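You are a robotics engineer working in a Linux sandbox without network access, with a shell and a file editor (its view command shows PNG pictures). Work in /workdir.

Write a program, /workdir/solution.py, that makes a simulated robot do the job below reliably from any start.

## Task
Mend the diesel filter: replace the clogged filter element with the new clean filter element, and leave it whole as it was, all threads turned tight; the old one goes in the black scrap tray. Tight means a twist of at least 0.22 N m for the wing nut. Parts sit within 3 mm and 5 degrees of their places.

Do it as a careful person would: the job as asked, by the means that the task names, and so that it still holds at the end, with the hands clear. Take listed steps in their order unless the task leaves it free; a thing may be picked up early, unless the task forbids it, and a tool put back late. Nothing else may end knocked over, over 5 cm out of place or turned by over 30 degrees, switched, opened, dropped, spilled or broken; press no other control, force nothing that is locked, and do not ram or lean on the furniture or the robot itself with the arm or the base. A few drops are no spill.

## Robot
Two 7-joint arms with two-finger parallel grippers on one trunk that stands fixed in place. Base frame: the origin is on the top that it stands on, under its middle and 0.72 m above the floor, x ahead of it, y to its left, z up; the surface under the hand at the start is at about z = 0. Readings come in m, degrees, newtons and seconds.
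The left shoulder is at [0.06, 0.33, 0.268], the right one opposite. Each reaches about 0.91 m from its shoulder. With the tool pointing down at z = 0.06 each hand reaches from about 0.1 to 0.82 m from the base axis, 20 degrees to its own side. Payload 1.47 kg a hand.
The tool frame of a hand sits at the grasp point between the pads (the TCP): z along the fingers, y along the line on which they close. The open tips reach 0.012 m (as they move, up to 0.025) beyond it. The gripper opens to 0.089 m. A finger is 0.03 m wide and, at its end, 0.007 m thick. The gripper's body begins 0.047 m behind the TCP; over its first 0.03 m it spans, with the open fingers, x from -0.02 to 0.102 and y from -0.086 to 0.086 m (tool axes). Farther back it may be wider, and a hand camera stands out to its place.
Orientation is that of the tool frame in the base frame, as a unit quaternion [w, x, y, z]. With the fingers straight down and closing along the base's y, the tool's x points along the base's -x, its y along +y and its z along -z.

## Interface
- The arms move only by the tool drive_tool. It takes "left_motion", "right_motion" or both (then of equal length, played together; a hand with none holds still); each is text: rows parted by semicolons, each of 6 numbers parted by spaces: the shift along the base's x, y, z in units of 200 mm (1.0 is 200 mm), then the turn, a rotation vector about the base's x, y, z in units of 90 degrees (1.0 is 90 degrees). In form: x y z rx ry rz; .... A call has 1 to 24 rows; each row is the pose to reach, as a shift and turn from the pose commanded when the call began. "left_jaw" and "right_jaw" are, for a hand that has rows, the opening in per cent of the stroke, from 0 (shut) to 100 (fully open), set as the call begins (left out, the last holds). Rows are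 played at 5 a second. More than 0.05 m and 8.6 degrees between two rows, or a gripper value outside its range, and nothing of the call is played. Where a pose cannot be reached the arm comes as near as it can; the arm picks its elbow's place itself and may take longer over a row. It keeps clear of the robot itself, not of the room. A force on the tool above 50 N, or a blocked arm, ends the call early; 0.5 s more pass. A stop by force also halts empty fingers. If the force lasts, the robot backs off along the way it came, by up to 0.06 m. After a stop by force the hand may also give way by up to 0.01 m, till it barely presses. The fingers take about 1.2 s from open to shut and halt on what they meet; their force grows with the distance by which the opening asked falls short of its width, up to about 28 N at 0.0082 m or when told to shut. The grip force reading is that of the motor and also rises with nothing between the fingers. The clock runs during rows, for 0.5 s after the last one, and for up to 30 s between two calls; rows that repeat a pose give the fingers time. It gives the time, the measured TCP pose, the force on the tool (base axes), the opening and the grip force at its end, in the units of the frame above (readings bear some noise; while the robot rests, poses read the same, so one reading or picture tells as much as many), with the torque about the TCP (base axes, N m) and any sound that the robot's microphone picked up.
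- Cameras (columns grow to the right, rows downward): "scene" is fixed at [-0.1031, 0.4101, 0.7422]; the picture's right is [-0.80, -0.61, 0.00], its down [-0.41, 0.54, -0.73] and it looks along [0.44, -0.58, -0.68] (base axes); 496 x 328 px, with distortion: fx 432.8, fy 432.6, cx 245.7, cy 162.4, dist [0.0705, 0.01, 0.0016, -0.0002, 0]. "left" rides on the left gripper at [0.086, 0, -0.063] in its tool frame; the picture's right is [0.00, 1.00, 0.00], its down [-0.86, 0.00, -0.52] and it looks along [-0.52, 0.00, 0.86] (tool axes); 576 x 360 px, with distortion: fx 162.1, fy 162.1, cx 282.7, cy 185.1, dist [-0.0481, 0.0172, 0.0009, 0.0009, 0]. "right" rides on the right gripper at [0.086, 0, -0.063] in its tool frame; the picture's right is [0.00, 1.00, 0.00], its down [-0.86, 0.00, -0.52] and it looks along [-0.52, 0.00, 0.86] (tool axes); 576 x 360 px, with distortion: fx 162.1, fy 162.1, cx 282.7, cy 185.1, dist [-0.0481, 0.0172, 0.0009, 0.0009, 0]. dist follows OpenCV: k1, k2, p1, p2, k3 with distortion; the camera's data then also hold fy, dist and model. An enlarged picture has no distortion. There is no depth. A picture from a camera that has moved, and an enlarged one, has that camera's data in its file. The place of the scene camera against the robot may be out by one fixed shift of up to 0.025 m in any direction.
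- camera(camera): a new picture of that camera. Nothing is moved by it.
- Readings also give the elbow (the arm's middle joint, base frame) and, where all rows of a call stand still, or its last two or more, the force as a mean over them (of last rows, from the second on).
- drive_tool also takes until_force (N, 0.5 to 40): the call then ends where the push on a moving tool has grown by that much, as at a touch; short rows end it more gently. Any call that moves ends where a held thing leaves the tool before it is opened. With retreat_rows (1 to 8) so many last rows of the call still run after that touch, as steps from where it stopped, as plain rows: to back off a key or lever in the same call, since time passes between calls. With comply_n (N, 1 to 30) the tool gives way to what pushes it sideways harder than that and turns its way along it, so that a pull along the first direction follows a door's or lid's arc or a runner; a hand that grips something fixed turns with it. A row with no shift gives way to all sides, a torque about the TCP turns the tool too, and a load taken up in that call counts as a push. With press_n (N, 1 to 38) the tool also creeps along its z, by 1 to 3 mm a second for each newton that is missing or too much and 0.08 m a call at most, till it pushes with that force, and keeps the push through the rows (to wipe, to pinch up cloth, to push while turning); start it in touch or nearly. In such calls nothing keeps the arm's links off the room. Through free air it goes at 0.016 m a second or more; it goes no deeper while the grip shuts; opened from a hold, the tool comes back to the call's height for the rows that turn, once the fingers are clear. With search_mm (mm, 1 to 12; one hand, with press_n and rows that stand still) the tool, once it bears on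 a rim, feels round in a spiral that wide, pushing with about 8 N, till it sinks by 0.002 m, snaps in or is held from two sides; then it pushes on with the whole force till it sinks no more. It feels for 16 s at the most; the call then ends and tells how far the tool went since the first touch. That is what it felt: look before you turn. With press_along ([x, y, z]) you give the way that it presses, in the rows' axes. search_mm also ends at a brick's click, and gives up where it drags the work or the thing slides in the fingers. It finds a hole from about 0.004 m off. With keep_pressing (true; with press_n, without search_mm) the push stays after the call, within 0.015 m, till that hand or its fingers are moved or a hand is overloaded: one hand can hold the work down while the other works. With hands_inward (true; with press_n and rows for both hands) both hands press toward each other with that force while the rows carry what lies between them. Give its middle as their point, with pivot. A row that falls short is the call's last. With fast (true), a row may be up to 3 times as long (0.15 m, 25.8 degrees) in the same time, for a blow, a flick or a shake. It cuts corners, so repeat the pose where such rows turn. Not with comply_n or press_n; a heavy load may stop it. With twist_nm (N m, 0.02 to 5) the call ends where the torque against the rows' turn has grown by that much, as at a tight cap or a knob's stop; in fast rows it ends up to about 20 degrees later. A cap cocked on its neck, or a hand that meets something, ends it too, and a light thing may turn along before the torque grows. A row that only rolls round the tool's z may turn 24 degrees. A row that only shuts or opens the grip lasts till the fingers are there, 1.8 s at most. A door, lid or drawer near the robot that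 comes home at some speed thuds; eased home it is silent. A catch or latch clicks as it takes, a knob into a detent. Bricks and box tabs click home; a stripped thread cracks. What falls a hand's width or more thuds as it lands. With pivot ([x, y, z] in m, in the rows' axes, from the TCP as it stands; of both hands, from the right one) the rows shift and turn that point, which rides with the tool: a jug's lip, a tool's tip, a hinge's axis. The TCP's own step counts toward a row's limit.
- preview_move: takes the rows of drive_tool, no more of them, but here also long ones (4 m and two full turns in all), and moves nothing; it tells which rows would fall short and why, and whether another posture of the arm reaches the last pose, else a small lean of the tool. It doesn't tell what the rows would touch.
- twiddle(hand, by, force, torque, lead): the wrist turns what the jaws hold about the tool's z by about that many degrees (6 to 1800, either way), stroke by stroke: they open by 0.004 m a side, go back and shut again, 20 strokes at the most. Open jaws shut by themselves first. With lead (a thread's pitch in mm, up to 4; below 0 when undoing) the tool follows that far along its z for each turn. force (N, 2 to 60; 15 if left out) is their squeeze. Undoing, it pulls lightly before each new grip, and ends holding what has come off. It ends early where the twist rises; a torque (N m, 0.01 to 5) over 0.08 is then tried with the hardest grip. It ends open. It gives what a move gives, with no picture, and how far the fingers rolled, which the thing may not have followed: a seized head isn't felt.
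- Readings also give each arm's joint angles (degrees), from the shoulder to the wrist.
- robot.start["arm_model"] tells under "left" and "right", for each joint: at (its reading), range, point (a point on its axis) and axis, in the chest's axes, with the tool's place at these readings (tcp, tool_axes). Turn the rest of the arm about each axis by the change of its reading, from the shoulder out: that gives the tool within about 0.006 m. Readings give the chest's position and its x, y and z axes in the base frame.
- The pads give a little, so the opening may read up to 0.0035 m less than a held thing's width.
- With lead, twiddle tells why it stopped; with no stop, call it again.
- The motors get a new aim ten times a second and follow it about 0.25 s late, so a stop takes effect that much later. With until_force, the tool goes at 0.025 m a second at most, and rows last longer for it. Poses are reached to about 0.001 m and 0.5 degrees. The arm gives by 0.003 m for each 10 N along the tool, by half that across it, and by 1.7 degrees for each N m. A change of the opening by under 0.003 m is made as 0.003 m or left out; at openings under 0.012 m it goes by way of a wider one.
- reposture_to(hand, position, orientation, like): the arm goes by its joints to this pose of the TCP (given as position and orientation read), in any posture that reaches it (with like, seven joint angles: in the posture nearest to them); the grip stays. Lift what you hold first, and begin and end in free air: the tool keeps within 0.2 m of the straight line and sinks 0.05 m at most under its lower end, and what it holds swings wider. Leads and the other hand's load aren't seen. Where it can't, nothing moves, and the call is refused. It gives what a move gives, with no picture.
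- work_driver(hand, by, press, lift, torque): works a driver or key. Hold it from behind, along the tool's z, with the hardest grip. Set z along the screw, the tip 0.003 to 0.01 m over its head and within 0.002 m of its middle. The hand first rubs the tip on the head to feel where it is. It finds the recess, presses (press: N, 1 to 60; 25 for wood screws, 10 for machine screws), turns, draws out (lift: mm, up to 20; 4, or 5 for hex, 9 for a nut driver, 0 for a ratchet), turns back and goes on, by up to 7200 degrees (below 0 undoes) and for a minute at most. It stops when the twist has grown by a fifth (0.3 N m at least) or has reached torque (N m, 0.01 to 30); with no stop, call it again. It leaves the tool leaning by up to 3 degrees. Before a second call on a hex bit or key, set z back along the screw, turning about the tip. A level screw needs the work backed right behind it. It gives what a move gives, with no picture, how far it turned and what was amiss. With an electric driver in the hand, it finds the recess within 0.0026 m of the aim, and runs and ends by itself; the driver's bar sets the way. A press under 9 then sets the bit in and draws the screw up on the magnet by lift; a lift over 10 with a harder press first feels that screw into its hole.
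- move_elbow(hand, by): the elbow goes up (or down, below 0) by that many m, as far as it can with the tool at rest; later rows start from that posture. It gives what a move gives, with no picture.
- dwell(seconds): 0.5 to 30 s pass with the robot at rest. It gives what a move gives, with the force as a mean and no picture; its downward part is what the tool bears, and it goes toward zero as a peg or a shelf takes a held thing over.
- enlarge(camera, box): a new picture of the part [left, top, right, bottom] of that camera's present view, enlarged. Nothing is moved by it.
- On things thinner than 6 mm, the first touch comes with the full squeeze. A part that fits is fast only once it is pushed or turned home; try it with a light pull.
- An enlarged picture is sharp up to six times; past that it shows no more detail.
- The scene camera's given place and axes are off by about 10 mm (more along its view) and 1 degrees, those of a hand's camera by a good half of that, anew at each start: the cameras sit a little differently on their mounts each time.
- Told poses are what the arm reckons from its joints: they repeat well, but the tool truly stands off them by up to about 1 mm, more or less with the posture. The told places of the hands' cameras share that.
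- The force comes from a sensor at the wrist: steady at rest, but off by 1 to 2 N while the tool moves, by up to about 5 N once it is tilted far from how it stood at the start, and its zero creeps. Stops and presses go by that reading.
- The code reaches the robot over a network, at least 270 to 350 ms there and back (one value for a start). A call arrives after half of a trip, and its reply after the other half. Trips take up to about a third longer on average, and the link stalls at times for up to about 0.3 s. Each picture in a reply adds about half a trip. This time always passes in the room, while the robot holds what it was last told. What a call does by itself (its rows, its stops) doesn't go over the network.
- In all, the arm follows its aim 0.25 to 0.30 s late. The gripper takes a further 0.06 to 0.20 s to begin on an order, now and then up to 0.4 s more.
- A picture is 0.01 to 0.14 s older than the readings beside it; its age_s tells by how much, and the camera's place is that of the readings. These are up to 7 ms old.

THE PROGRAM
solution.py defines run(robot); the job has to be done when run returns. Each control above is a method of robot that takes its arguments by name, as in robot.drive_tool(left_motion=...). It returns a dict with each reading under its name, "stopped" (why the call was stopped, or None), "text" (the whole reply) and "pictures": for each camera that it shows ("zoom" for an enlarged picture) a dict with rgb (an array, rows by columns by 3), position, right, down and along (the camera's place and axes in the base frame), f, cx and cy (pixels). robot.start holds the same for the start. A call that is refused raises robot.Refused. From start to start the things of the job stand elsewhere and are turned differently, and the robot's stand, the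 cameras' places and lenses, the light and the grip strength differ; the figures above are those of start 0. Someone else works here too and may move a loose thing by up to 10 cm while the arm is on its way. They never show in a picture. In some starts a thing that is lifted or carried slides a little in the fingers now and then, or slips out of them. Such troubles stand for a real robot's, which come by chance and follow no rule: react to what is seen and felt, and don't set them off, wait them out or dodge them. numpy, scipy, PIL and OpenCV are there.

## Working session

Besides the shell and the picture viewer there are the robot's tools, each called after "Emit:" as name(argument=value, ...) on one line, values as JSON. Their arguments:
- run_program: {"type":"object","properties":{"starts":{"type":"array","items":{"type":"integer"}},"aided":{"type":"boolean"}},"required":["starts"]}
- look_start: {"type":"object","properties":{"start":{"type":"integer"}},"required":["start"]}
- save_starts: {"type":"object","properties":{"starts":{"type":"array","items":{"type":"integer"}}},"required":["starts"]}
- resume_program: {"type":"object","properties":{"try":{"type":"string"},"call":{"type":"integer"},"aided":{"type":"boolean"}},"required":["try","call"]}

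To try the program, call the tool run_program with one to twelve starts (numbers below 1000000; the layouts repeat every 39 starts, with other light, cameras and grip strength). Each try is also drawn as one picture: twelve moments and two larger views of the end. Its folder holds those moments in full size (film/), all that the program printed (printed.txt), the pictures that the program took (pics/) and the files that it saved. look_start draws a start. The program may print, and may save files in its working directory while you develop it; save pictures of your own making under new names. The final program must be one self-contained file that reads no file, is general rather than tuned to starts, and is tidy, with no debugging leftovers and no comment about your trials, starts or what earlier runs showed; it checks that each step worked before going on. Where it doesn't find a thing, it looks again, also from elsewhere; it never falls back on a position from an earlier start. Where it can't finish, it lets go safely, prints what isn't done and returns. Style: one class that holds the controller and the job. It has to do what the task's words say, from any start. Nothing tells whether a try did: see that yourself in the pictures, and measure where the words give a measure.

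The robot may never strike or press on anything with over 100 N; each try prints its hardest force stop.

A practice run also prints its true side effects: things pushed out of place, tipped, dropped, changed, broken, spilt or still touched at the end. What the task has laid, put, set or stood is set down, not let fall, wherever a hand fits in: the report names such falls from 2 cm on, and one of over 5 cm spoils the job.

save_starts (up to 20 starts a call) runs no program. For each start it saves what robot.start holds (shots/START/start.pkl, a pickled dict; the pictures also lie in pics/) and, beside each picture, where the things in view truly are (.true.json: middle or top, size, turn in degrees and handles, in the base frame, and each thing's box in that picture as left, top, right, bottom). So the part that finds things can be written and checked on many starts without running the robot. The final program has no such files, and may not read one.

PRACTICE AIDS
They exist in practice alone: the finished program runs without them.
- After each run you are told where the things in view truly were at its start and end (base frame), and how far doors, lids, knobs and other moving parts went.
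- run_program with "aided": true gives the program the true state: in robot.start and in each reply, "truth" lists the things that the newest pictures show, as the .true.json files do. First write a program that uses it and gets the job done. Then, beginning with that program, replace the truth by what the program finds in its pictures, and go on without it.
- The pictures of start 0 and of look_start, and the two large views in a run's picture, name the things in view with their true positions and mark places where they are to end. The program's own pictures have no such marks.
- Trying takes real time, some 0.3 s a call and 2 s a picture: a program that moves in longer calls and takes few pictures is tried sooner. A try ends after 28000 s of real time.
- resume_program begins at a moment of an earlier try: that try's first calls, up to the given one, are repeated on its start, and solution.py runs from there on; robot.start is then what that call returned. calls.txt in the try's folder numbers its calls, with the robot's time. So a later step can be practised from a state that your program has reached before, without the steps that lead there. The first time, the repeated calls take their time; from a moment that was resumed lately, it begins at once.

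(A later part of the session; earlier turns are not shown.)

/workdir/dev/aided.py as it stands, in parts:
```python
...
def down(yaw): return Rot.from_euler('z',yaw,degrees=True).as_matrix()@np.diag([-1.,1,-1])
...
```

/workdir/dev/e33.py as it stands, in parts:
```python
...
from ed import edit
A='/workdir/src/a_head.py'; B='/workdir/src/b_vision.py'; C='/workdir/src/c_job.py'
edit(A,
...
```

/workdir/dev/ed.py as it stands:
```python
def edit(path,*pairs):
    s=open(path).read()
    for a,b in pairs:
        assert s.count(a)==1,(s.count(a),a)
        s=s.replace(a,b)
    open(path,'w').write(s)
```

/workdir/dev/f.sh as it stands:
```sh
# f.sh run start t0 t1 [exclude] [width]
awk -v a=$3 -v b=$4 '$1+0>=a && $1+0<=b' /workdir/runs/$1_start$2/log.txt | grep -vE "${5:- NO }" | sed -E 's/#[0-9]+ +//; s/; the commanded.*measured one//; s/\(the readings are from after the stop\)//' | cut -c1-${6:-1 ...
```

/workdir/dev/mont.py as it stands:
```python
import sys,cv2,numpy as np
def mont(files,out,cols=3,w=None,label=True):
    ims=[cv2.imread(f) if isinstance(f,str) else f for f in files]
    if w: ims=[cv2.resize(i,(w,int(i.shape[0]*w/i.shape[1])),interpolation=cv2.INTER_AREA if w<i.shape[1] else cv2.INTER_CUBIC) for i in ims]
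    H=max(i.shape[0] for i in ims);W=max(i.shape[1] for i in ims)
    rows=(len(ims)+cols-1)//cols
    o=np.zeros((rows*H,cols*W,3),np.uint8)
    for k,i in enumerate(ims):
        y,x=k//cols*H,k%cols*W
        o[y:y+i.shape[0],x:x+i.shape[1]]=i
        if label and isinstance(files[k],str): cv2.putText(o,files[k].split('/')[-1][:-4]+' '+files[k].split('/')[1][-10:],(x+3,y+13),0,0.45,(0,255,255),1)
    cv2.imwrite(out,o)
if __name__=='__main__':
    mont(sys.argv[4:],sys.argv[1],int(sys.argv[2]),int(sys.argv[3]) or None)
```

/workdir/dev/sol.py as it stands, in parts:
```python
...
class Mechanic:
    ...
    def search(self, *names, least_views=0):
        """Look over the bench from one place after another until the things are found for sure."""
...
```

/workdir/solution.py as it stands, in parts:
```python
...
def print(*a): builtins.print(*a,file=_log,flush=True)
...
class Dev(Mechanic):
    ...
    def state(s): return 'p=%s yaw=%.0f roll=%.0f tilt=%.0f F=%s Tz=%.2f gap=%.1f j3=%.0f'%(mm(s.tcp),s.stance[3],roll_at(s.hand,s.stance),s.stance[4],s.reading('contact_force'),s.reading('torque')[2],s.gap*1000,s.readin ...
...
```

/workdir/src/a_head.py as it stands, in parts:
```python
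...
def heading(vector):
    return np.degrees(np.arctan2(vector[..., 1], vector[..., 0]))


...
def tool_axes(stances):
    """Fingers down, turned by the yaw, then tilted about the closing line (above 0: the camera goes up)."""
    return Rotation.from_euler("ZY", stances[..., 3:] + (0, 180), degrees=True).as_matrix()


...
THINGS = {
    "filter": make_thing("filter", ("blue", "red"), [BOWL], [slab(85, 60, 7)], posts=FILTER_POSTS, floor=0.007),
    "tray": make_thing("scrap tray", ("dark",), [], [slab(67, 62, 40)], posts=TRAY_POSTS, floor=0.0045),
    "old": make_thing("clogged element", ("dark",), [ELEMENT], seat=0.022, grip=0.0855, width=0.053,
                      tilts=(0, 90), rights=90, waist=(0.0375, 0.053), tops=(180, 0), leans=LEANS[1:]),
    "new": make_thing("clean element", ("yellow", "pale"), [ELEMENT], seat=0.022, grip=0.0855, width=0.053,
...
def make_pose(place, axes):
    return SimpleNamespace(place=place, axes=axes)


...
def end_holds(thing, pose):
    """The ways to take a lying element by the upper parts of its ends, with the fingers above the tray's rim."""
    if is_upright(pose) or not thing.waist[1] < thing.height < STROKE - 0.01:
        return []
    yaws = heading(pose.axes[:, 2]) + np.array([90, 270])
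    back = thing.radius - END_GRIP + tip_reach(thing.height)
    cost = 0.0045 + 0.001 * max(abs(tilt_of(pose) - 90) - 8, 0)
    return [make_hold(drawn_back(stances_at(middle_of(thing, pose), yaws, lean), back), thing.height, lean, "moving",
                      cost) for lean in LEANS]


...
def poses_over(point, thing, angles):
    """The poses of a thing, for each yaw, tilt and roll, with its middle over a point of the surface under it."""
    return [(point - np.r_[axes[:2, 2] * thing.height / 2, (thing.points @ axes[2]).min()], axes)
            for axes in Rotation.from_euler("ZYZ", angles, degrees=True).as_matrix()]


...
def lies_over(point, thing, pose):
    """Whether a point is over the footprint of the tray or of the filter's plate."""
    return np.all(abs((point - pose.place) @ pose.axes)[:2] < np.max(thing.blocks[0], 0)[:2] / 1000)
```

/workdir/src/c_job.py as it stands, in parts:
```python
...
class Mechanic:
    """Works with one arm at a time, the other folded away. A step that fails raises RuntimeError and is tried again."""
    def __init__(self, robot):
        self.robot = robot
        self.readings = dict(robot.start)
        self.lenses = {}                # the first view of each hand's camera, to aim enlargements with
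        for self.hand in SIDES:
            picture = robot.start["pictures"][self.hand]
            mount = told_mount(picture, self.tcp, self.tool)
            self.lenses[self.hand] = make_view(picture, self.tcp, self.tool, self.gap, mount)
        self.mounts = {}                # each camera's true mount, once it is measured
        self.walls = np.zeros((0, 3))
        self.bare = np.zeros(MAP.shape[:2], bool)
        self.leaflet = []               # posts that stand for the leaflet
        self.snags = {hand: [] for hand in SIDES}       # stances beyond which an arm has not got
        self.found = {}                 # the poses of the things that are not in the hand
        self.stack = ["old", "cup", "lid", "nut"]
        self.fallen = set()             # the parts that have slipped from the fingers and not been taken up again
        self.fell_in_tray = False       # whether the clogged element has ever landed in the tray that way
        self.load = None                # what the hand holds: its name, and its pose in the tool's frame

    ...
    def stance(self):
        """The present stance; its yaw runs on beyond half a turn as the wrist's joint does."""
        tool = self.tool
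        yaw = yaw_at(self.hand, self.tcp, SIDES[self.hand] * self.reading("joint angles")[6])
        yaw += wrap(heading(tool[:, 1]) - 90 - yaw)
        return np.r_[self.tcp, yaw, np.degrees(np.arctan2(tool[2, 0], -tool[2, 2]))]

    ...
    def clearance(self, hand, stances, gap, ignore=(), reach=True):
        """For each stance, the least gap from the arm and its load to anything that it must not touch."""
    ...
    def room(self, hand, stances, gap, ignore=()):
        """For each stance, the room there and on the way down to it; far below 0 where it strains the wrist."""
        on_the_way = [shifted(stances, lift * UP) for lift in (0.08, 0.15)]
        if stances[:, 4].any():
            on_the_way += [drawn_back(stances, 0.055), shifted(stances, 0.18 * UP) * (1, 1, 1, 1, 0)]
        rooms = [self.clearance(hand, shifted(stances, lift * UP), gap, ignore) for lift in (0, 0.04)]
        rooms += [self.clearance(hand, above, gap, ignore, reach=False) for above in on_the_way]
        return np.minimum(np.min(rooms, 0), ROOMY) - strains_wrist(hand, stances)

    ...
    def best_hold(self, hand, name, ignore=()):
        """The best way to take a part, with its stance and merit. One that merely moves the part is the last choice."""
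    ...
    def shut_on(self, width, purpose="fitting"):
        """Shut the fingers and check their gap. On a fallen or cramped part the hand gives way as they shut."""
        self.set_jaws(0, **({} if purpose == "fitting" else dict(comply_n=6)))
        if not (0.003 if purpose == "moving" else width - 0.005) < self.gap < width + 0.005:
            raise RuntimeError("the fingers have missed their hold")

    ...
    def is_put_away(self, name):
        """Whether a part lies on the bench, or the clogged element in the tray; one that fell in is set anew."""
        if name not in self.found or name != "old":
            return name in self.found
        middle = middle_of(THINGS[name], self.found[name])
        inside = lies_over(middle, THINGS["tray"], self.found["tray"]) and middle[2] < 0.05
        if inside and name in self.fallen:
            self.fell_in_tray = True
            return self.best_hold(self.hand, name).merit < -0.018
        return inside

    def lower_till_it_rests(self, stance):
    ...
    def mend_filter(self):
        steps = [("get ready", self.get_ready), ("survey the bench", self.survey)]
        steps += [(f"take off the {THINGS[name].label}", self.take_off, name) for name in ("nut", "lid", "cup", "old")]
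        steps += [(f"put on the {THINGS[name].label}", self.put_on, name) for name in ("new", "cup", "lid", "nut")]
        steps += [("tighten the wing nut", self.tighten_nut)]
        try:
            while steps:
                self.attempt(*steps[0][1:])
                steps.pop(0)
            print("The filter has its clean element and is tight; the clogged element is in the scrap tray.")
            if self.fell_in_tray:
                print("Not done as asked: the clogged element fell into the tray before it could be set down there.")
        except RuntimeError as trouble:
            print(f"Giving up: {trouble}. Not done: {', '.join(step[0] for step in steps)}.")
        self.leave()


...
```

```bash
cd /workdir; for d in runs/055_*; do echo "== $(basename $d)"; grep -E "DROP|LIES|RECOVERED|FAIL|HARNESS|Traceback|Error|  hold " $d/log.txt | sed -E 's/#[0-9]+ +//; s/ p=\[.*//; s/\[[-0-9. ]+\] roll/roll/' | grep -v "hold fitting" | cut -c1-90; done
```

```text
== 055_start0
 103 DROP new 4 [292.9 -251.9 0.0] 25
 107 LIES new ([0.227, -0.296, 0.048], 48, 121.0, '[30.3 -298.3 48.0]')
 121 hold righting w53 roll -27 tilt -33 release 11 merit -7.3
 151 FAIL pick_up the open fingers have met something
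 205 hold righting w53 roll -114 tilt -33 release 9 merit -7.3
 226 FAIL pick_up the open fingers have met something
 238 hold moving w53 roll 67 tilt 33 release 33 merit -14.5
 302 hold righting w53 roll -92 tilt -20 release 60 merit 35.0
 368 RECOVERED
 377 DROP new 1 [254.8 45.9 0.0] 9.350724237877682
 380 LIES new ([0.369, 0.132, 0.027], 90, -110.0, '[172.4 129.5 27.0]')
 391 hold righting w53 roll -103 tilt -20 release 60 merit 35.0
 459 RECOVERED
 469 DROP new 4 [282.0 -276.4 0.0] 25
 472 LIES new ([0.232, -0.293, 0.042], 0, 14.0, '[35.4 -295.5 42.0]')
 486 hold moving w53 roll 123 tilt 33 release 33 merit -3.8
 562 RECOVERED
 572 FAIL set_down the clean element does not touch down where it should
 581 FAIL set_down the clean element does not touch down where it should
== 055_start14
  80 hold moving w53 roll 1 tilt -33 release -33 merit -0.5
 154 HARNESS the arm could not follow its way
 155 RECOVERED
 161 DROP new 1 [333.7 150.4 0.0] 5.724589381826471
 164 LIES new ([0.417, 0.222, 0.027], 90, -46.0, '[139.3 110.3 27.0]')
 174 hold moving w53 roll -59 tilt -33 release -33 merit -16.0
 184 FAIL pick_up the clean element is not where it was
 204 hold moving w53 roll 121 tilt 33 release 33 merit -14.8
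 309 hold righting w53 roll -89 tilt -20 release 60 merit 35.0
 334 FAIL set_down the clean element has slipped from the fingers
 355 hold righting w53 roll -82 tilt -20 release 60 merit 35.0
 382 FAIL set_down the clean element has slipped from the fingers
 420 RECOVERED
 434 HARNESS stopped in row 3 (right hand): the arm was blocked (forearm on something outs
 437 RECOVERED
== 055_start19
 118 DROP new 4 [444.1 -475.4 0.0] 15
 121 LIES new ([0.408, -0.464, 0.042], 0, 151.0, '[155.5 -185.0 42.0]')
 158 RECOVERED
 166 DROP new 1 [310.9 -272.7 0.0] 9.163497293891496
 169 LIES new ([0.35, -0.089, 0.027], 90, 93.0, '[97.5 190.0 27.0]')
 209 hold righting w53 roll 121 tilt -20 release 60 merit 35.0
 280 RECOVERED
 286 HARNESS reposture_to was refused: it found no way there; nothing moved
 287 RECOVERED
== 055_start2
 110 DROP new 4 [257.3 -447.8 0.0] 15
 114 LIES new ([0.23, -0.425, 0.042], 0, 133.0, '[94.8 -264.5 42.0]')
 156 RECOVERED
 168 DROP new 1 [153.4 -213.9 0.0] 6.574330148755926
 171 LIES new ([0.179, -0.309, 0.027], 90, -158.0, '[43.8 -148.5 27.0]')
 183 hold moving w75 roll -11 tilt -33 release -33 merit -3.3
 229 hold righting w53 roll 2 tilt -20 release 60 merit 35.0
 293 RECOVERED
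 300 HARNESS the clean element has slipped from the fingers
 315 hold moving w75 roll -105 tilt -20 release -20 merit -1.7
 364 hold righting w53 roll -3 tilt -20 release 60 merit 34.5
 428 FAIL pick_up the clean element has slipped from the fingers
 464 RECOVERED
== 055_start25
 118 DROP new 4 [220.7 -409.9 0.0] -25
 122 LIES new ([0.25, -0.409, 0.042], 0, 94.0, '[26.4 -234.1 42.0]')
 161 RECOVERED
 172 DROP new 1 [256.5 -140.9 0.0] 2.257713152101344
 175 LIES new ([0.343, -0.071, 0.038], 180, 87.0, '[119.4 103.9 38.0]')
 203 RECOVERED
 213 DROP new 4 [252.2 -406.5 0.0] 15
 217 LIES new ([0.258, -0.42, 0.042], 180, 17.0, '[34.4 -245.1 42.0]')
 253 RECOVERED
== 055_start30
  95 DROP new 4 [266.2 -252.5 0.0] -25
  99 LIES new ([0.275, -0.266, 0.042], 0, -75.0, '[69.5 -277.8 42.0]')
 140 RECOVERED
 145 DROP new 1 [235.1 -44.8 0.0] 5.916026939433029
 148 LIES new ([0.237, -0.16, 0.027], 90, -9.0, '[31.5 -171.8 27.0]')
 159 hold righting w53 roll -36 tilt -20 release 60 merit 1.5
 221 FAIL pick_up the clean element has slipped from the fingers
 269 RECOVERED
 278 DROP new 4 [264.7 -266.9 0.0] 15
 282 LIES new ([0.214, -0.305, 0.048], 127, -98.0, '[8.5 -316.8 48.0]')
 296 hold righting w53 roll -26 tilt -33 release 3 merit -9.0
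 319 hold moving w53 roll -25 tilt -20 release -20 merit -14.1
 364 FAIL set_down the clean element is not where it was
 380 hold righting w53 roll -4 tilt -20 release 60 merit 20.4
 447 RECOVERED
== 055_start33
  70 hold moving w53 roll 74 tilt -33 release -33 merit -7.0
 158 HARNESS stopped in row 3 (right hand): the arm was blocked (forearm on something outs
 162 RECOVERED
 170 DROP new 1 [238.5 52.4 0.0] 5.161052853038871
 173 LIES new ([0.281, 0.193, 0.027], 90, -72.0, '[94.3 146.8 27.0]')
 184 hold righting w53 roll 49 tilt -20 release 60 merit 35.0
 278 RECOVERED
 295 HARNESS stopped in row 4 (right hand): the arm was blocked (forearm on something outs
 298 RECOVERED
== 055_start36
 106 DROP new 4 [381.8 -282.2 0.0] 15
 109 LIES new ([0.346, -0.28, 0.042], 0, 87.0, '[86.9 -195.9 42.0]')
 147 RECOVERED
 156 DROP new 1 [286.5 -36.7 0.0] 1.421472681856638
 158 LIES new ([0.333, 0.071, 0.027], 90, 152.0, '[73.9 155.1 27.0]')
 169 hold moving w75 roll -94 tilt -33 release -33 merit -1.5
 219 hold righting w53 roll 0 tilt -20 release 60 merit 35.0
 284 RECOVERED
 290 DROP new 4 [373.9 -291.9 0.0] -25
 294 LIES new ([0.328, -0.277, 0.049], 38, 66.0, '[68.9 -192.9 49.0]')
 306 hold righting w53 roll 23 tilt 0 release 29 merit -6.3
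 361 hold righting w53 roll -0 tilt -20 release 60 merit 35.0
 432 RECOVERED
== 055_start4
 100 DROP new 4 [374.5 -234.0 0.0] 25
 104 LIES new ([0.347, -0.264, 0.042], 0, -129.0, '[185.5 -277.2 42.0]')
 144 RECOVERED
 151 DROP new 1 [218.2 -59.6 0.0] 5.439414007634982
 154 LIES new ([0.287, -0.057, 0.027], 90, -85.0, '[125.5 -70.2 27.0]')
 164 hold righting w53 roll 45 tilt -20 release 60 merit 16.3
 225 RECOVERED
 234 DROP new 4 [387.4 -242.0 0.0] 25
 237 LIES new ([0.347, -0.274, 0.042], 0, -103.0, '[185.5 -287.2 42.0]')
 277 RECOVERED
== 055_start5
 109 DROP new 4 [301.5 -350.8 0.0] 25
 112 LIES new ([0.326, -0.352, 0.031], 90, -64.0, '[129.5 -213.0 31.0]')
 127 hold righting w53 roll -31 tilt -20 release 60 merit -1.7
 151 FAIL pick_up the open fingers have met something
 155 hold moving w53 roll 149 tilt 0 release 0 merit -4.5
 199 hold righting w53 roll 11 tilt -20 release 60 merit 35.0
 272 RECOVERED
 284 DROP new 1 [209.2 -180.0 0.0] 9.991761150650714
 287 LIES new ([0.24, -0.279, 0.038], 0, -67.0, '[43.5 -140.0 38.0]')
 296 hold moving w53 roll 75 tilt -20 release -20 merit -3.1
 354 RECOVERED
 364 DROP new 4 [319.1 -339.0 0.0] 25
 367 LIES new ([0.287, -0.326, 0.042], 0, 16.0, '[90.5 -187.0 42.0]')
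 399 RECOVERED
== 055_start7
 114 DROP new 4 [311.1 -471.6 0.0] 15
 117 LIES new ([0.314, -0.51, 0.031], 90, 45.0, '[78.6 -343.0 31.0]')
 134 hold moving w75 roll 97 tilt -20 release -20 merit -6.4
 187 hold righting w53 roll 2 tilt -20 release 60 merit 22.2
 256 RECOVERED
 268 DROP new 1 [290.2 -98.4 0.0] 4.679349528437208
 270 LIES new ([0.343, -0.027, 0.027], 90, -29.0, '[107.6 140.0 27.0]')
 280 hold righting w53 roll -14 tilt -20 release 60 merit 35.0
 350 RECOVERED
 352 HARNESS the clean element has slipped from the fingers
 389 RECOVERED
== 055_start8
  95 FAIL pick_up the clean element is not where it was
 152 HARNESS stopped in row 2 (right hand): the arm was blocked (forearm on something outs
 154 RECOVERED
 166 DROP new 1 [238.7 58.5 0.0] 4.789654541627169
 169 LIES new ([0.427, 0.259, 0.027], 90, 57.0, '[231.8 184.4 27.0]')
 182 hold righting w53 roll 91 tilt -20 release 60 merit 9.3
 252 RECOVERED
 267 HARNESS stopped in row 3 (right hand): the arm was blocked (forearm on something outs
 270 RECOVERED
```

```bash
cd /workdir; sh dev/f.sh 055 0 486 545 " NO |fit\[" 170; P=runs/055_start0/film; python3 dev/mont.py dev/m0.png 3 400 $(ls $P/* | tail -3)
```

```text
 486 recognise new
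 486 choose new {'right': 35, 'left': 35}
 486 use right
 486 fetch new
 486 pick_up new
 486 hold moving w53 [233.7 -289.0 48.2] roll 123 tilt 33 release 33 merit -3.8
 501 elbow [ 25.6 -40.   11.8 120.1  -7.9  98.1  85.6]
 505 elbow [ 17.  -31.1  17.2 114.  -14.  121.5 135.4]
 513 feel 3 to z 48.2 free p=[233.7 -289.2 47.9] yaw=-290 roll=123 tilt=33 F=[ 0.7 -0.4 -0.2] Tz=-0.05 gap=78.0 j3=22
 519 shut p=[233.7 -288.9 48.2] yaw=-290 roll=123 tilt=33 F=[ 0.6 -0.3  0.6] Tz=-0.07 gap=56.8 j3=22
 521 set_aside
 521 easiest right [396.8 16.8 43.8] roll 0 tilt 33 merit 35
 521 set_down
 524 elbow [ 28.1 -38.6   8.1 150.1 -14.1  95.1 145.6]
 533 swung p=[397.3 16.5 233.5] yaw=-134 roll=-0 tilt=33 F=[ 0.2 -0.5 -1.9] Tz=0.04 gap=56.8 j3=0 [ 45.7 -14.8   0.1 145.7   0.1  16.1  -0.1]
 539 feel 6 to z 63.8 free p=[396.6 17.0 63.3] yaw=-134 roll=-0 tilt=33 F=[ 0.1 -0.5 -2. ] Tz=0.04 gap=56.8 j3=-11
 541 feel 2.5 to z 35.8 TOUCH p=[397.6 16.4 55.1] yaw=-134 roll=0 tilt=33 F=[ 0.5 -0.3 -1.1] Tz=0.04 gap=56.8 j3=-10
 544 choose new {'right': 35, 'left': 35}
 544 use right
 544 fetch new
 544 pick_up new
 544 hold fitting w53 [403.8 18.1 91.1] roll -1 tilt 0 release 0 merit 35.0
```

View /workdir/dev/m0.png

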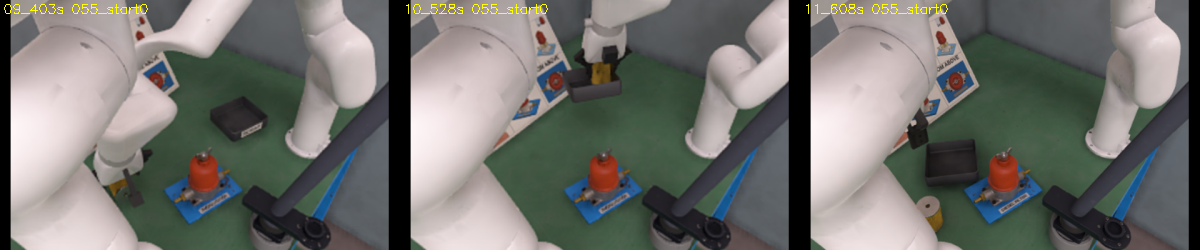

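```bash
cd /workdir; python3 - <<'E'
import sys; sys.path.insert(0,'dev')
from ed import edit
edit('src/c_job.py',
('''        self.fell_in_tray = False       # whether the clogged element has ever landed in the tray that way
''',''),
('''            if self.fell_in_tray:
                print("Not done as asked: the clogged element fell into the tray before it could be set down there.")
''','''            if "old" in self.fallen:
                print("Not done as asked: the clogged element fell into the tray and was not set down.")
'''),
('''or the clogged element in the tray; one that fell in is set anew."""''','''or the clogged element in the tray."""'''),
('''        inside = lies_over(middle, THINGS["tray"], self.found["tray"]) and middle[2] < 0.05
        if inside and name in self.fallen:
            self.fell_in_tray = True
            return self.best_hold(self.hand, name).merit < -0.018
        return inside
''','''        return lies_over(middle, THINGS["tray"], self.found["tray"]) and middle[2] < 0.05
'''),
('''        """For each stance, the room there and on the way down to it; far below 0 where it strains the wrist."""
''','''        """For each stance, the room on the way down to it and for the fingers to shut there; far below 0 where it
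        strains the wrist."""
'''),
('''for lift in (0, 0.04)]
''','''for lift in (0, 0.04)]
        rooms += [self.clearance(hand, stances, gap - 0.025, ignore)]
'''))
edit('src/a_head.py',
('''by the upper parts of its ends, with the fingers above the tray's rim."""''','''by the upper parts of its ends, which needs no room at its sides."""'''))
E
python3 dev/build.py final; cat > dev/t30.py <<'E'
import sys,pickle,importlib.util,time
import numpy as np
def load(p):
    sp=importlib.util.spec_from_file_location('m',p); m=importlib.util.module_from_spec(sp); sp.loader.exec_module(m); return m
st=pickle.load(open('/workdir/runs/050_start238/state.pkl','rb'))
for label,p in (('v8','/workdir/runs/049_start238/solution.py'),('new','/workdir/solution.py')):
    m=load(p); s=m.Mechanic.__new__(m.Mechanic)
    s.walls,s.bare,s.leaflet=st['walls'],st['bare'],st['leaflet']; s.snags={'left':[],'right':[]}; s.stack=[]; s.load=None; s.hand='right'
    tray=st['found']['tray']; print(label)
    for name,tilt in (('new',90),('new',0),('lid',93),('cup',0),('nut',0)):
        th=m.THINGS[name]
        for off in (0.002,0.012,0.03):
            s.found={'filter':st['found']['filter'],'tray':tray}
            r=0.027 if name=='new' else th.radius
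            pt=tray.place+tray.axes@(0.067+r+off,0,0)
            s.found[name]=m.make_pose(*m.poses_over(pt,th,[(m.heading(tray.axes[:,1]),tilt,90 if tilt else 0)])[0])
            t=time.time(); h=s.best_hold('right',name)
            # does a finger stand inside the tray?
            tips=h.stance[:3]+np.array([(0,y*(h.width/2+0.0125),0.012) for y in(-1,1)])@m.tool_axes(h.stance).T
            ins=[bool(m.lies_over(q,m.THINGS['tray'],tray) and q[2]<0.046) for q in tips]
            print('  ',name,tilt,off,h.purpose,'w%.0f'%(h.width*1e3),'tilt %.0f merit %.1f'%(h.stance[4],h.merit*1e3),'FINGER IN TRAY' if any(ins) else '','%.2fs'%(time.time()-t))
E
python3 dev/t30.py
```

```text
v8
   new 90 0.002 righting w53 tilt -20 merit 0.5 FINGER IN TRAY 0.01s
   new 90 0.012 righting w53 tilt -20 merit -9.3  0.11s
   new 90 0.03 righting w53 tilt -20 merit -8.0  0.11s
   new 0 0.002 fitting w53 tilt 0 merit 25.6  0.03s
   new 0 0.012 fitting w53 tilt 0 merit 31.2  0.03s
   new 0 0.03 fitting w53 tilt 0 merit 35.0  0.03s
   lid 93 0.002 moving w69 tilt 33 merit -7.0 FINGER IN TRAY 0.11s
   lid 93 0.012 moving w69 tilt 33 merit -14.3  0.11s
   lid 93 0.03 moving w69 tilt 0 merit -3.8  0.11s
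   cup 0 0.002 fitting w24 tilt 0 merit 0.3  0.03s
   cup 0 0.012 fitting w24 tilt 0 merit 6.0  0.03s
   cup 0 0.03 fitting w24 tilt 0 merit 13.6  0.03s
   nut 0 0.002 moving w45 tilt 0 merit -3.8  0.67s
   nut 0 0.012 moving w45 tilt 0 merit -3.1  0.68s
   nut 0 0.03 moving w45 tilt -20 merit -2.1  0.66s
new
   new 90 0.002 moving w75 tilt -33 merit -2.8  0.17s
   new 90 0.012 moving w75 tilt -20 merit -2.2  0.18s
   new 90 0.03 moving w75 tilt -20 merit -1.6  0.17s
   new 0 0.002 fitting w53 tilt 0 merit 25.6  0.04s
   new 0 0.012 fitting w53 tilt 0 merit 31.2  0.04s
   new 0 0.03 fitting w53 tilt 0 merit 35.0  0.04s
   lid 93 0.002 moving w69 tilt 33 merit -13.7 FINGER IN TRAY 0.13s
   lid 93 0.012 moving w69 tilt 33 merit -14.3  0.13s
   lid 93 0.03 moving w69 tilt 0 merit -3.8  0.13s
   cup 0 0.002 fitting w24 tilt 0 merit 0.2  0.04s
   cup 0 0.012 fitting w24 tilt 0 merit 6.0  0.04s
   cup 0 0.03 fitting w24 tilt 0 merit 11.9  0.04s
   nut 0 0.002 moving w45 tilt 0 merit -3.8  0.76s
   nut 0 0.012 moving w45 tilt 0 merit -3.1  0.75s
   nut 0 0.03 moving w45 tilt -20 merit -2.2  0.75s
```

```bash
cd /workdir; python3 - <<'E'
import glob,re,collections
d=collections.defaultdict(list)
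for f in sorted(glob.glob('runs/0[2-5]*/log.txt')):
    name=pur=None; w=None
    for l in open(f):
        m=re.search(r'(pick_up|lift_from_stud) (\w+)$',l.strip())
        if m and 'FAIL' not in l: name=m.group(2); pur='stud' if m.group(1)!='pick_up' else None; w=None
        if re.search(r'unscrew_nut|tighten_nut',l): name,pur,w='nut','wind',None
        m=re.search(r' hold (\w+) (w75)?',l)
        if m: pur=m.group(1); w=m.group(2)
        m=re.search(r' shut .*gap=([\d.]+)',l)
        if m and name and pur: d[name,pur,w].append(float(m.group(1)))
import numpy as np
for k in sorted(d,key=str):
    v=np.sort(d[k]); print(k,len(v),'low',v[:3],'median',np.median(v),'top',v[-6:])
E
```

```text
('cup', 'fitting', None) 121 low [0. 0. 0.] median 23.6 top [24.1 24.1 24.1 24.1 24.1 24.2]
('cup', 'moving', None) 15 low [ 0. 16. 16.] median 34.0 top [38.5 39.2 39.3 39.6 40.  40. ]
('cup', 'righting', None) 28 low [37.5 37.5 38. ] median 39.6 top [39.6 39.6 39.6 39.6 39.6 39.6]
('cup', 'stud', None) 118 low [22.6 22.7 22.7] median 23.5 top [24.1 24.1 24.1 24.1 24.2 24.2]
('lid', 'fitting', None) 114 low [0. 0. 0.] median 29.5 top [30.  30.  30.1 30.1 30.1 30.1]
('lid', 'moving', None) 5 low [66.9 67.3 68. ] median 68.0 top [66.9 67.3 68.  68.  68.3]
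('lid', 'righting', None) 13 low [66.3 66.7 66.8] median 67.9 top [68.3 68.3 68.4 68.5 68.6 68.9]
('lid', 'stud', None) 127 low [28.3 28.3 28.3] median 29.5 top [30.  30.  30.  30.  30.1 30.1]
('new', 'fitting', None) 185 low [0. 0. 0.] median 53.6 top [54.1 54.1 54.1 54.1 54.1 55.6]
('new', 'moving', 'w75') 4 low [74.7 74.9 74.9] median 74.9 top [74.7 74.9 74.9 75.2]
('new', 'moving', None) 30 low [52.  52.  52.4] median 53.6 top [54.  54.1 54.1 54.1 54.1 56.8]
('new', 'righting', None) 30 low [51.8 51.8 51.8] median 52.45 top [53.6 53.6 53.6 53.6 53.6 53.6]
('new', 'stud', None) 1 low [54.1] median 54.1 top [54.1]
('nut', 'fitting', None) 154 low [0. 0. 0.] median 18.0 top [18.1 18.1 18.1 18.2 18.2 18.2]
('nut', 'moving', None) 41 low [ 0.   0.  11.6] median 16.8 top [33.2 35.6 36.7 36.8 37.6 44.4]
('nut', 'righting', None) 32 low [28.8 28.8 29.2] median 44.8 top [44.9 44.9 44.9 45.2 46.1 46.1]
('nut', 'wind', None) 3122 low [17.8 17.8 17.8] median 18.0 top [18.2 18.2 18.2 18.2 18.2 18.2]
('old', 'fitting', None) 3 low [52.4 53.3 54. ] median 53.3 top [52.4 53.3 54. ]
('old', 'righting', None) 2 low [53.6 53.6] median 53.6 top [53.6 53.6]
('old', 'stud', None) 108 low [51.8 51.9 52. ] median 53.5 top [54.1 54.1 54.1 54.1 54.1 54.1]
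```

```bash
cd /workdir; python3 - <<'E'
import sys; sys.path.insert(0,'dev')
from ed import edit
edit('src/c_job.py',
('''        if not (0.003 if purpose == "moving" else width - 0.005) < self.gap < width + 0.005:
''','''        least = 0.003 if purpose == "moving" else width - 0.005
        most = width + (0.005 if purpose == "fitting" else 0.002)       # too little for the tray's wall as well
        if not least < self.gap < most:
'''))
E
python3 dev/build.py final; rm -rf src_v9; cp -r src src_v9; diff runs/049_start238/solution.py solution.py; awk 'length>120' solution.py | wc -l; python3 -m pyflakes solution.py 2>&1 | head; wc -l solution.py
```

```text
47a48
> END_GRIP = 0.014            # how far the finger tips reach down the ends of a lying element
374a376,380
> def tip_reach(gap):
>     """How far the finger tips reach beyond the TCP at that gap."""
>     return FINGER_TIPS + 0.0004 - 2.5 * (gap - 0.018) ** 2
> 
> 
380d385
<     tips = FINGER_TIPS + 0.0004 - 2.5 * (width - 0.018) ** 2
382c387
<     return shifted(stances, tool_axes(stances) @ (np.sign(tilt) * (PAD - depth), 0, depth - tips))
---
>     return shifted(stances, tool_axes(stances) @ (np.sign(tilt) * (PAD - depth), 0, depth - tip_reach(width)))
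390a396,406
> def end_holds(thing, pose):
>     """The ways to take a lying element by the upper parts of its ends, which needs no room at its sides."""
>     if is_upright(pose) or not thing.waist[1] < thing.height < STROKE - 0.01:
>         return []
>     yaws = heading(pose.axes[:, 2]) + np.array([90, 270])
>     back = thing.radius - END_GRIP + tip_reach(thing.height)
>     cost = 0.0045 + 0.001 * max(abs(tilt_of(pose) - 90) - 8, 0)
>     return [make_hold(drawn_back(stances_at(middle_of(thing, pose), yaws, lean), back), thing.height, lean, "moving",
>                       cost) for lean in LEANS]
> 
> 
407,409c423,426
<     return [first] + [make_hold(shifted(waist_stances(thing, pose, yaws, lean, 0.009), aside * direction(yaws)),
<                                 width, lean, "moving", 0.004 + 0.3 * abs(aside))
<                       for lean in (thing.leans if is_upright(pose) else LEANS) for aside in (0, -0.011, 0.011)]
---
>     others = [make_hold(shifted(waist_stances(thing, pose, yaws, lean, 0.009), aside * direction(yaws)),
>                         width, lean, "moving", 0.004 + 0.3 * abs(aside))
>               for lean in (thing.leans if is_upright(pose) else LEANS) for aside in (0, -0.011, 0.011)]
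>     return [first, *others, *end_holds(thing, pose)]
741c758
<         self.scrapped = False           # whether the clogged element has been set down in the tray
---
>         self.fallen = set()             # the parts that have slipped from the fingers and not been taken up again
795,797c812,817
<         if "left the tool" in stopped or (self.load and self.gap < 0.002):
<             self.load = None
<             raise RuntimeError("the part has slipped from the fingers")
---
>         if self.load and ("left the tool" in stopped or self.gap < 0.002):
>             name, self.load = self.load.name, None
>             self.fallen.add(name)
>             raise RuntimeError(f"the {THINGS[name].label} has slipped from the fingers")
>         if "left the tool" in stopped:
>             raise RuntimeError("the fingers have lost their hold")
937c957,958
<         """For each stance, the room there and on the way down to it; far below 0 where it strains the wrist."""
---
>         """For each stance, the room on the way down to it and for the fingers to shut there; far below 0 where it
>         strains the wrist."""
941a963
>         rooms += [self.clearance(hand, stances, gap - 0.025, ignore)]
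974c996,997
<     def tray_stances(self, tcp_height):
---
>     def tray_spots(self, height):
>         """Points at that height over which an element can stand in the tray; the first is its middle."""
976,977c999,1000
<         offsets = np.array([(x, y, 0) for x in (0, -0.02, 0.02) for y in (0, -0.02, 0.02)])
<         return stances_at(tray.place + offsets @ tray.axes.T + tcp_height * UP, range(0, 360, 15))
---
>         offsets = np.array([(x, y, height) for x in (0, -0.02, 0.02) for y in (0, -0.02, 0.02)])
>         return tray.place + offsets @ tray.axes.T
980c1003,1004
<         return self.easiest(hand, self.tray_stances(THINGS[name].grip), THINGS[name].width + 0.02, ["tray"])[1]
---
>         stances = stances_at(self.tray_spots(THINGS[name].grip), range(0, 360, 15))
>         return self.easiest(hand, stances, THINGS[name].width + 0.02, ["tray"])[1]
1207c1231,1233
<         if not (0.003 if purpose == "moving" else width - 0.005) < self.gap < width + 0.005:
---
>         least = 0.003 if purpose == "moving" else width - 0.005
>         most = width + (0.005 if purpose == "fitting" else 0.002)       # too little for the tray's wall as well
>         if not least < self.gap < most:
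1214a1241
>         self.fallen.discard(name)
1332a1360
>         """Set the load in the tray. Unless it hangs upright, only the middle has room for it and the fingers."""
1334,1337c1362,1364
<             tray = self.found["tray"]
<             stances = self.tray_stances(0.004)
<             stances = self.carrying(stances[::24, :3], stances[:24, 3])
<             costs = 0.2 * np.linalg.norm(stances[:, :2] - tray.place[:2], axis=1)
---
>             spots = self.tray_spots(0.004)
>             stances = self.carrying(spots if self.load.purpose == "fitting" else spots[0], range(0, 360, 15))
>             costs = 0.2 * np.linalg.norm((stances[:, :3] - spots[0])[:, :2], axis=1)
1343d1369
<         self.scrapped = True
1346c1372
<         """Whether a part lies on the bench, or the clogged element in the tray; one that fell in is set anew."""
---
>         """Whether a part lies on the bench, or the clogged element in the tray."""
1350,1351c1376
<         inside = lies_over(middle, THINGS["tray"], self.found["tray"]) and middle[2] < 0.05
<         return inside and (self.scrapped or self.best_hold(self.hand, name).merit < 0)
---
>         return lies_over(middle, THINGS["tray"], self.found["tray"]) and middle[2] < 0.05
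1585a1611,1612
>             if "old" in self.fallen:
>                 print("Not done as asked: the clogged element fell into the tray and was not set down.")
0
python3.13: No module named pyflakes
1619 solution.py
```

Emit:
run_program(starts=[243,244,245,246,247,248,249,250,251,252,253,254])

```text
start 243: the program ran to its end; ended at 1053 s after 545 calls; force stops 0; side effects: none; picture: runs/056_start243/film.png
truly, at the start (base frame, m): filter bowl middle [0.177, 0.005, 0.076], turned -70.0 degrees; clean filter element middle [0.095, 0.185, 0.038], turned -51.0 degrees; filter lid middle [0.177, 0.005, 0.091], turned -70.0 degrees; wing nut middle [0.177, 0.005, 0.147], turned -70.0 degrees; leaflet middle [0.486, 0.144, 0.133], turned -80.0 degrees
truly, at the end (base frame, m): filter bowl middle [0.177, 0.005, 0.076], turned -70.0 degrees; clean filter element middle [0.177, 0.004, 0.06], turned -116.0 degrees; brass clamp cup middle [0.178, 0.005, 0.105], turned -74.0 degrees; filter lid middle [0.177, 0.004, 0.091], turned -77.0 degrees; wing nut middle [0.177, 0.005, 0.147], turned -2.0 degrees; clogged filter element middle [0.071, -0.172, 0.042], turned -45.0 degrees; scrap top [0.091, -0.192, 0.004], turned -90.0 degrees; black scrap tray middle [0.091, -0.192, 0.02], turned -90.0 degrees; leaflet middle [0.486, 0.144, 0.133], turned -80.0 degrees
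Trying again: the lid has slipped from the fingers.
Trying again: the clean element has slipped from the fingers.
The wing nut is down on the lid, with a twist of 0.42 N m.
The filter has its clean element and is tight; the clogged element is in the scrap tray.

start 244: the program ran to its end; ended at 981 s after 499 calls; force stops 0; side effects: none; picture: runs/056_start244/film.png
truly, at the start (base frame, m): filter bowl middle [0.178, -0.041, 0.076], turned -82.0 degrees; clean filter element middle [0.267, 0.15, 0.038], turned -166.0 degrees; filter lid middle [0.178, -0.041, 0.091], turned -82.0 degrees; wing nut middle [0.178, -0.041, 0.147], turned -82.0 degrees; scrap top [0.23, -0.233, 0.004], turned -80.0 degrees; leaflet middle [0.551, -0.128, 0.133], turned -93.0 degrees; black scrap tray middle [0.23, -0.233, 0.02], turned -80.0 degrees
truly, at the end (base frame, m): filter bowl middle [0.178, -0.041, 0.076], turned -82.0 degrees; clean filter element middle [0.179, -0.04, 0.06], turned -168.0 degrees; filter lid middle [0.178, -0.041, 0.091], turned -77.0 degrees; wing nut middle [0.178, -0.041, 0.147], turned -43.0 degrees; clogged filter element middle [0.246, -0.209, 0.042], turned -122.0 degrees; scrap top [0.23, -0.233, 0.004], turned -80.0 degrees; black scrap tray middle [0.23, -0.233, 0.02], turned -80.0 degrees; leaflet middle [0.551, -0.128, 0.133], turned -93.0 degrees
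The wing nut is down on the lid, with a twist of 0.42 N m.
The filter has its clean element and is tight; the clogged element is in the scrap tray.

start 245: the program ran to its end; ended at 914 s after 479 calls; force stops 0; side effects: none; picture: runs/056_start245/film.png
truly, at the start (base frame, m): filter bowl middle [0.212, -0.012, 0.076], turned -74.0 degrees; clean filter element middle [0.161, 0.148, 0.038], turned -39.0 degrees; filter lid middle [0.212, -0.012, 0.091], turned -74.0 degrees; wing nut middle [0.212, -0.012, 0.147], turned -74.0 degrees; scrap top [0.241, -0.247, 0.004], turned -59.0 degrees; leaflet middle [0.555, -0.101, 0.133], turned -89.0 degrees; black scrap tray middle [0.241, -0.247, 0.02], turned -59.0 degrees
truly, at the end (base frame, m): filter bowl middle [0.212, -0.012, 0.076], turned -75.0 degrees; clean filter element middle [0.213, -0.011, 0.06], turned -53.0 degrees; filter lid middle [0.213, -0.011, 0.091], turned -75.0 degrees; wing nut middle [0.212, -0.012, 0.147], turned -51.0 degrees; clogged filter element middle [0.271, -0.252, 0.042], turned -119.0 degrees; scrap top [0.241, -0.247, 0.004], turned -59.0 degrees; black scrap tray middle [0.241, -0.247, 0.02], turned -59.0 degrees; leaflet middle [0.555, -0.101, 0.133], turned -89.0 degrees
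The wing nut is down on the lid, with a twist of 0.40 N m.
The filter has its clean element and is tight; the clogged element is in the scrap tray.

start 246: the program ran to its end; ended at 978 s after 524 calls; force stops 0; side effects: none; picture: runs/056_start246/film.png
truly, at the start (base frame, m): filter bowl middle [0.165, -0.179, 0.076], turned -35.0 degrees; clean filter element middle [0.102, -0.019, 0.038], turned 140.0 degrees; filter lid middle [0.165, -0.179, 0.091], turned -35.0 degrees; wing nut middle [0.165, -0.179, 0.147], turned -35.0 degrees; scrap top [0.329, -0.362, 0.004], turned -85.0 degrees; leaflet middle [0.5, -0.053, 0.133], turned -48.0 degrees; black scrap tray middle [0.329, -0.362, 0.02], turned -85.0 degrees
truly, at the end (base frame, m): filter bowl middle [0.165, -0.179, 0.076], turned -35.0 degrees; filter lid middle [0.166, -0.178, 0.091], turned -35.0 degrees; wing nut middle [0.165, -0.179, 0.147], turned 112.0 degrees; clogged filter element middle [0.329, -0.362, 0.042], turned -95.0 degrees; scrap top [0.329, -0.362, 0.004], turned -85.0 degrees; black scrap tray middle [0.329, -0.362, 0.02], turned -85.0 degrees; leaflet middle [0.5, -0.053, 0.133], turned -48.0 degrees
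The wing nut is down on the lid, with a twist of 0.57 N m.
The filter has its clean element and is tight; the clogged element is in the scrap tray.

start 247: the program ran to its end; ended at 1001 s after 523 calls; force stops 0; side effects: none; picture: runs/056_start247/film.png
truly, at the start (base frame, m): filter bowl middle [0.229, -0.253, 0.076], turned -61.0 degrees; clean filter element middle [0.347, -0.135, 0.038], turned -58.0 degrees; filter lid middle [0.229, -0.253, 0.091], turned -61.0 degrees; wing nut middle [0.229, -0.253, 0.147], turned -61.0 degrees; scrap top [0.467, -0.313, 0.004], turned -54.0 degrees; leaflet middle [0.532, -0.014, 0.133], turned -25.0 degrees; black scrap tray middle [0.467, -0.313, 0.02], turned -54.0 degrees
truly, at the end (base frame, m): filter bowl middle [0.229, -0.253, 0.076], turned -61.0 degrees; clean filter element middle [0.229, -0.254, 0.06], turned -59.0 degrees; filter lid middle [0.229, -0.253, 0.091], turned -60.0 degrees; wing nut middle [0.229, -0.253, 0.147], turned 89.0 degrees; clogged filter element middle [0.468, -0.313, 0.042], turned -81.0 degrees; scrap top [0.467, -0.313, 0.004], turned -54.0 degrees; black scrap tray middle [0.467, -0.313, 0.02], turned -54.0 degrees
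Trying again: the fingers have missed their hold.
The wing nut is down on the lid, with a twist of 0.39 N m.
The filter has its clean element and is tight; the clogged element is in the scrap tray.

start 248: the program ran to its end; ended at 1032 s after 515 calls; force stops 0; side effects: none; picture: runs/056_start248/film.png
truly, at the start (base frame, m): filter bowl middle [0.277, 0.112, 0.076], turned -146.0 degrees; clean filter element middle [0.187, 0.334, 0.038], turned -49.0 degrees; filter lid middle [0.277, 0.112, 0.091], turned -146.0 degrees; wing nut middle [0.277, 0.112, 0.147], turned -146.0 degrees; scrap top [0.124, -0.154, 0.004], turned -71.0 degrees; leaflet middle [0.551, -0.018, 0.133], turned -77.0 degrees
truly, at the end (base frame, m): filter bowl middle [0.277, 0.113, 0.076], turned -146.0 degrees; clean filter element middle [0.278, 0.112, 0.06], turned -21.0 degrees; filter lid middle [0.278, 0.113, 0.091], turned -142.0 degrees; wing nut middle [0.277, 0.113, 0.147], turned -52.0 degrees; clogged filter element middle [0.136, -0.129, 0.042], turned -171.0 degrees; scrap top [0.124, -0.154, 0.004], turned -71.0 degrees; leaflet middle [0.551, -0.018, 0.133], turned -77.0 degrees; black scrap tray middle [0.124, -0.154, 0.02], turned -71.0 degrees
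The wing nut is down on the lid, with a twist of 0.41 N m.
The filter has its clean element and is tight; the clogged element is in the scrap tray.

start 249: the program ran to its end; ended at 986 s after 514 calls; force stops 0; side effects: none; picture: runs/056_start249/film.png
truly, at the start (base frame, m): filter bowl middle [0.171, -0.006, 0.076], turned -134.0 degrees; clean filter element middle [0.335, 0.15, 0.038], turned 2.0 degrees; filter lid middle [0.171, -0.006, 0.091], turned -134.0 degrees; wing nut middle [0.171, -0.006, 0.147], turned -134.0 degrees; scrap top [0.254, -0.297, 0.004], turned -94.0 degrees; leaflet middle [0.571, 0.079, 0.133], turned -96.0 degrees; black scrap tray middle [0.254, -0.297, 0.02], turned -94.0 degrees
truly, at the end (base frame, m): filter bowl middle [0.171, -0.006, 0.076], turned -134.0 degrees; clean filter element middle [0.171, -0.004, 0.06], turned 12.0 degrees; filter lid middle [0.17, -0.006, 0.091], turned -102.0 degrees; wing nut middle [0.171, -0.006, 0.147], turned -48.0 degrees; clogged filter element middle [0.277, -0.279, 0.042], turned -180.0 degrees; scrap top [0.254, -0.297, 0.004], turned -94.0 degrees; black scrap tray middle [0.254, -0.297, 0.02], turned -94.0 degrees
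Trying again: the clean element has slipped from the fingers.
Trying again: the lid has slipped from the fingers.
The wing nut is down on the lid, with a twist of 0.45 N m.
The filter has its clean element and is tight; the clogged element is in the scrap tray.

start 250: the program ran to its end; ended at 997 s after 532 calls; force stops 0; side effects: none; picture: runs/056_start250/film.png
truly, at the start (base frame, m): filter bowl middle [0.291, -0.255, 0.076], turned -135.0 degrees; clean filter element middle [0.221, -0.08, 0.038], turned -107.0 degrees; filter lid middle [0.291, -0.255, 0.091], turned -135.0 degrees; wing nut middle [0.291, -0.255, 0.147], turned -135.0 degrees; scrap top [0.236, -0.474, 0.004], turned -81.0 degrees; leaflet middle [0.629, -0.318, 0.133], turned -95.0 degrees; black scrap tray middle [0.236, -0.474, 0.02], turned -81.0 degrees
truly, at the end (base frame, m): filter bowl middle [0.291, -0.255, 0.076], turned -135.0 degrees; clean filter element middle [0.291, -0.255, 0.06], turned -143.0 degrees; filter lid middle [0.291, -0.255, 0.091], turned -142.0 degrees; wing nut middle [0.291, -0.255, 0.147], turned -101.0 degrees; clogged filter element middle [0.237, -0.473, 0.042], turned 161.0 degrees; scrap top [0.236, -0.474, 0.004], turned -81.0 degrees; black scrap tray middle [0.236, -0.474, 0.02], turned -81.0 degrees; leaflet middle [0.629, -0.318, 0.133], turned -95.0 degrees
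Trying again: the fingers have missed their hold.
Trying again: the lid has slipped from the fingers.
The wing nut is down on the lid, with a twist of 0.43 N m.
The filter has its clean element and is tight; the clogged element is in the scrap tray.

start 251: the program ran to its end; ended at 965 s after 504 calls; force stops 0; side effects: none; picture: runs/056_start251/film.png
truly, at the start (base frame, m): filter bowl middle [0.148, -0.15, 0.076], turned -116.0 degrees; clean filter element middle [0.303, -0.233, 0.038], turned 44.0 degrees; filter lid middle [0.148, -0.15, 0.091], turned -116.0 degrees; wing nut middle [0.148, -0.15, 0.147], turned -116.0 degrees; scrap top [0.278, -0.417, 0.004], turned -102.0 degrees; black scrap tray middle [0.278, -0.417, 0.02], turned -102.0 degrees; leaflet middle [0.612, -0.118, 0.133], turned -81.0 degrees
truly, at the end (base frame, m): filter bowl middle [0.148, -0.15, 0.076], turned -116.0 degrees; clean filter element middle [0.148, -0.149, 0.06], turned 86.0 degrees; filter lid middle [0.148, -0.15, 0.091], turned -126.0 degrees; wing nut middle [0.148, -0.15, 0.147], turned -49.0 degrees; clogged filter element middle [0.279, -0.418, 0.042], turned 170.0 degrees; scrap top [0.278, -0.417, 0.004], turned -102.0 degrees; black scrap tray middle [0.278, -0.417, 0.02], turned -102.0 degrees
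The wing nut is down on the lid, with a twist of 0.42 N m.
The filter has its clean element and is tight; the clogged element is in the scrap tray.

start 252: the program ran to its end; ended at 1015 s after 514 calls; force stops 0; side effects: none; picture: runs/056_start252/film.png
truly, at the start (base frame, m): filter bowl middle [0.203, 0.105, 0.076], turned -126.0 degrees; clean filter element middle [0.224, 0.304, 0.038], turned -35.0 degrees; filter lid middle [0.203, 0.105, 0.091], turned -126.0 degrees; wing nut middle [0.203, 0.105, 0.147], turned -126.0 degrees; scrap top [0.174, -0.114, 0.004], turned -97.0 degrees; leaflet middle [0.523, -0.075, 0.133], turned -108.0 degrees; black scrap tray middle [0.174, -0.114, 0.02], turned -97.0 degrees
truly, at the end (base frame, m): filter bowl middle [0.203, 0.105, 0.076], turned -126.0 degrees; clean filter element middle [0.203, 0.106, 0.06], turned 59.0 degrees; filter lid middle [0.203, 0.106, 0.091], turned -132.0 degrees; wing nut middle [0.203, 0.105, 0.147], turned -44.0 degrees; clogged filter element middle [0.194, -0.099, 0.042], turned -135.0 degrees; scrap top [0.174, -0.114, 0.004], turned -97.0 degrees; black scrap tray middle [0.174, -0.114, 0.02], turned -97.0 degrees; leaflet middle [0.523, -0.075, 0.133], turned -108.0 degrees
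Trying again: the fingers have missed their hold.
The wing nut is down on the lid, with a twist of 0.52 N m.
The filter has its clean element and is tight; the clogged element is in the scrap tray.

start 253: the program ran to its end; ended at 1012 s after 525 calls; force stops 0; side effects: none; picture: runs/056_start253/film.png
truly, at the start (base frame, m): filter bowl middle [0.252, -0.278, 0.076], turned -44.0 degrees; clean filter element middle [0.269, -0.06, 0.038], turned -133.0 degrees; filter lid middle [0.252, -0.278, 0.091], turned -44.0 degrees; wing nut middle [0.252, -0.278, 0.147], turned -44.0 degrees; scrap top [0.448, -0.471, 0.004], turned -53.0 degrees; black scrap tray middle [0.448, -0.471, 0.02], turned -53.0 degrees; leaflet middle [0.563, -0.041, 0.133], turned -65.0 degrees
truly, at the end (base frame, m): filter bowl middle [0.252, -0.278, 0.076], turned -44.0 degrees; clean filter element middle [0.252, -0.278, 0.06], turned -180.0 degrees; filter lid middle [0.253, -0.278, 0.091], turned -44.0 degrees; wing nut middle [0.252, -0.278, 0.147], turned 80.0 degrees; clogged filter element middle [0.449, -0.472, 0.042], turned -78.0 degrees; scrap top [0.448, -0.471, 0.004], turned -53.0 degrees; black scrap tray middle [0.448, -0.471, 0.02], turned -53.0 degrees
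Trying again: the clean element is not where it was.
The wing nut is down on the lid, with a twist of 0.43 N m.
The filter has its clean element and is tight; the clogged element is in the scrap tray.

start 254: the program ran to its end; ended at 963 s after 488 calls; force stops 0; side effects: none; picture: runs/056_start254/film.png
truly, at the start (base frame, m): filter bowl middle [0.283, -0.2, 0.076], turned -58.0 degrees; clean filter element middle [0.167, 0.046, 0.038], turned -154.0 degrees; filter lid middle [0.283, -0.2, 0.091], turned -58.0 degrees; wing nut middle [0.283, -0.2, 0.147], turned -58.0 degrees; scrap top [0.234, -0.411, 0.004], turned -104.0 degrees; leaflet middle [0.582, -0.097, 0.133], turned -76.0 degrees; black scrap tray middle [0.234, -0.411, 0.02], turned -104.0 degrees
truly, at the end (base frame, m): filter bowl middle [0.283, -0.2, 0.076], turned -58.0 degrees; clean filter element middle [0.284, -0.2, 0.06], turned 157.0 degrees; filter lid middle [0.283, -0.2, 0.091], turned -51.0 degrees; wing nut middle [0.283, -0.2, 0.147], turned 93.0 degrees; clogged filter element middle [0.249, -0.435, 0.042], turned -113.0 degrees; scrap top [0.234, -0.411, 0.004], turned -104.0 degrees; black scrap tray middle [0.234, -0.411, 0.02], turned -104.0 degrees; leaflet middle [0.582, -0.097, 0.133], turned -76.0 degrees
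The wing nut is down on the lid, with a twist of 0.42 N m.
The filter has its clean element and is tight; the clogged element is in the scrap tray.
```

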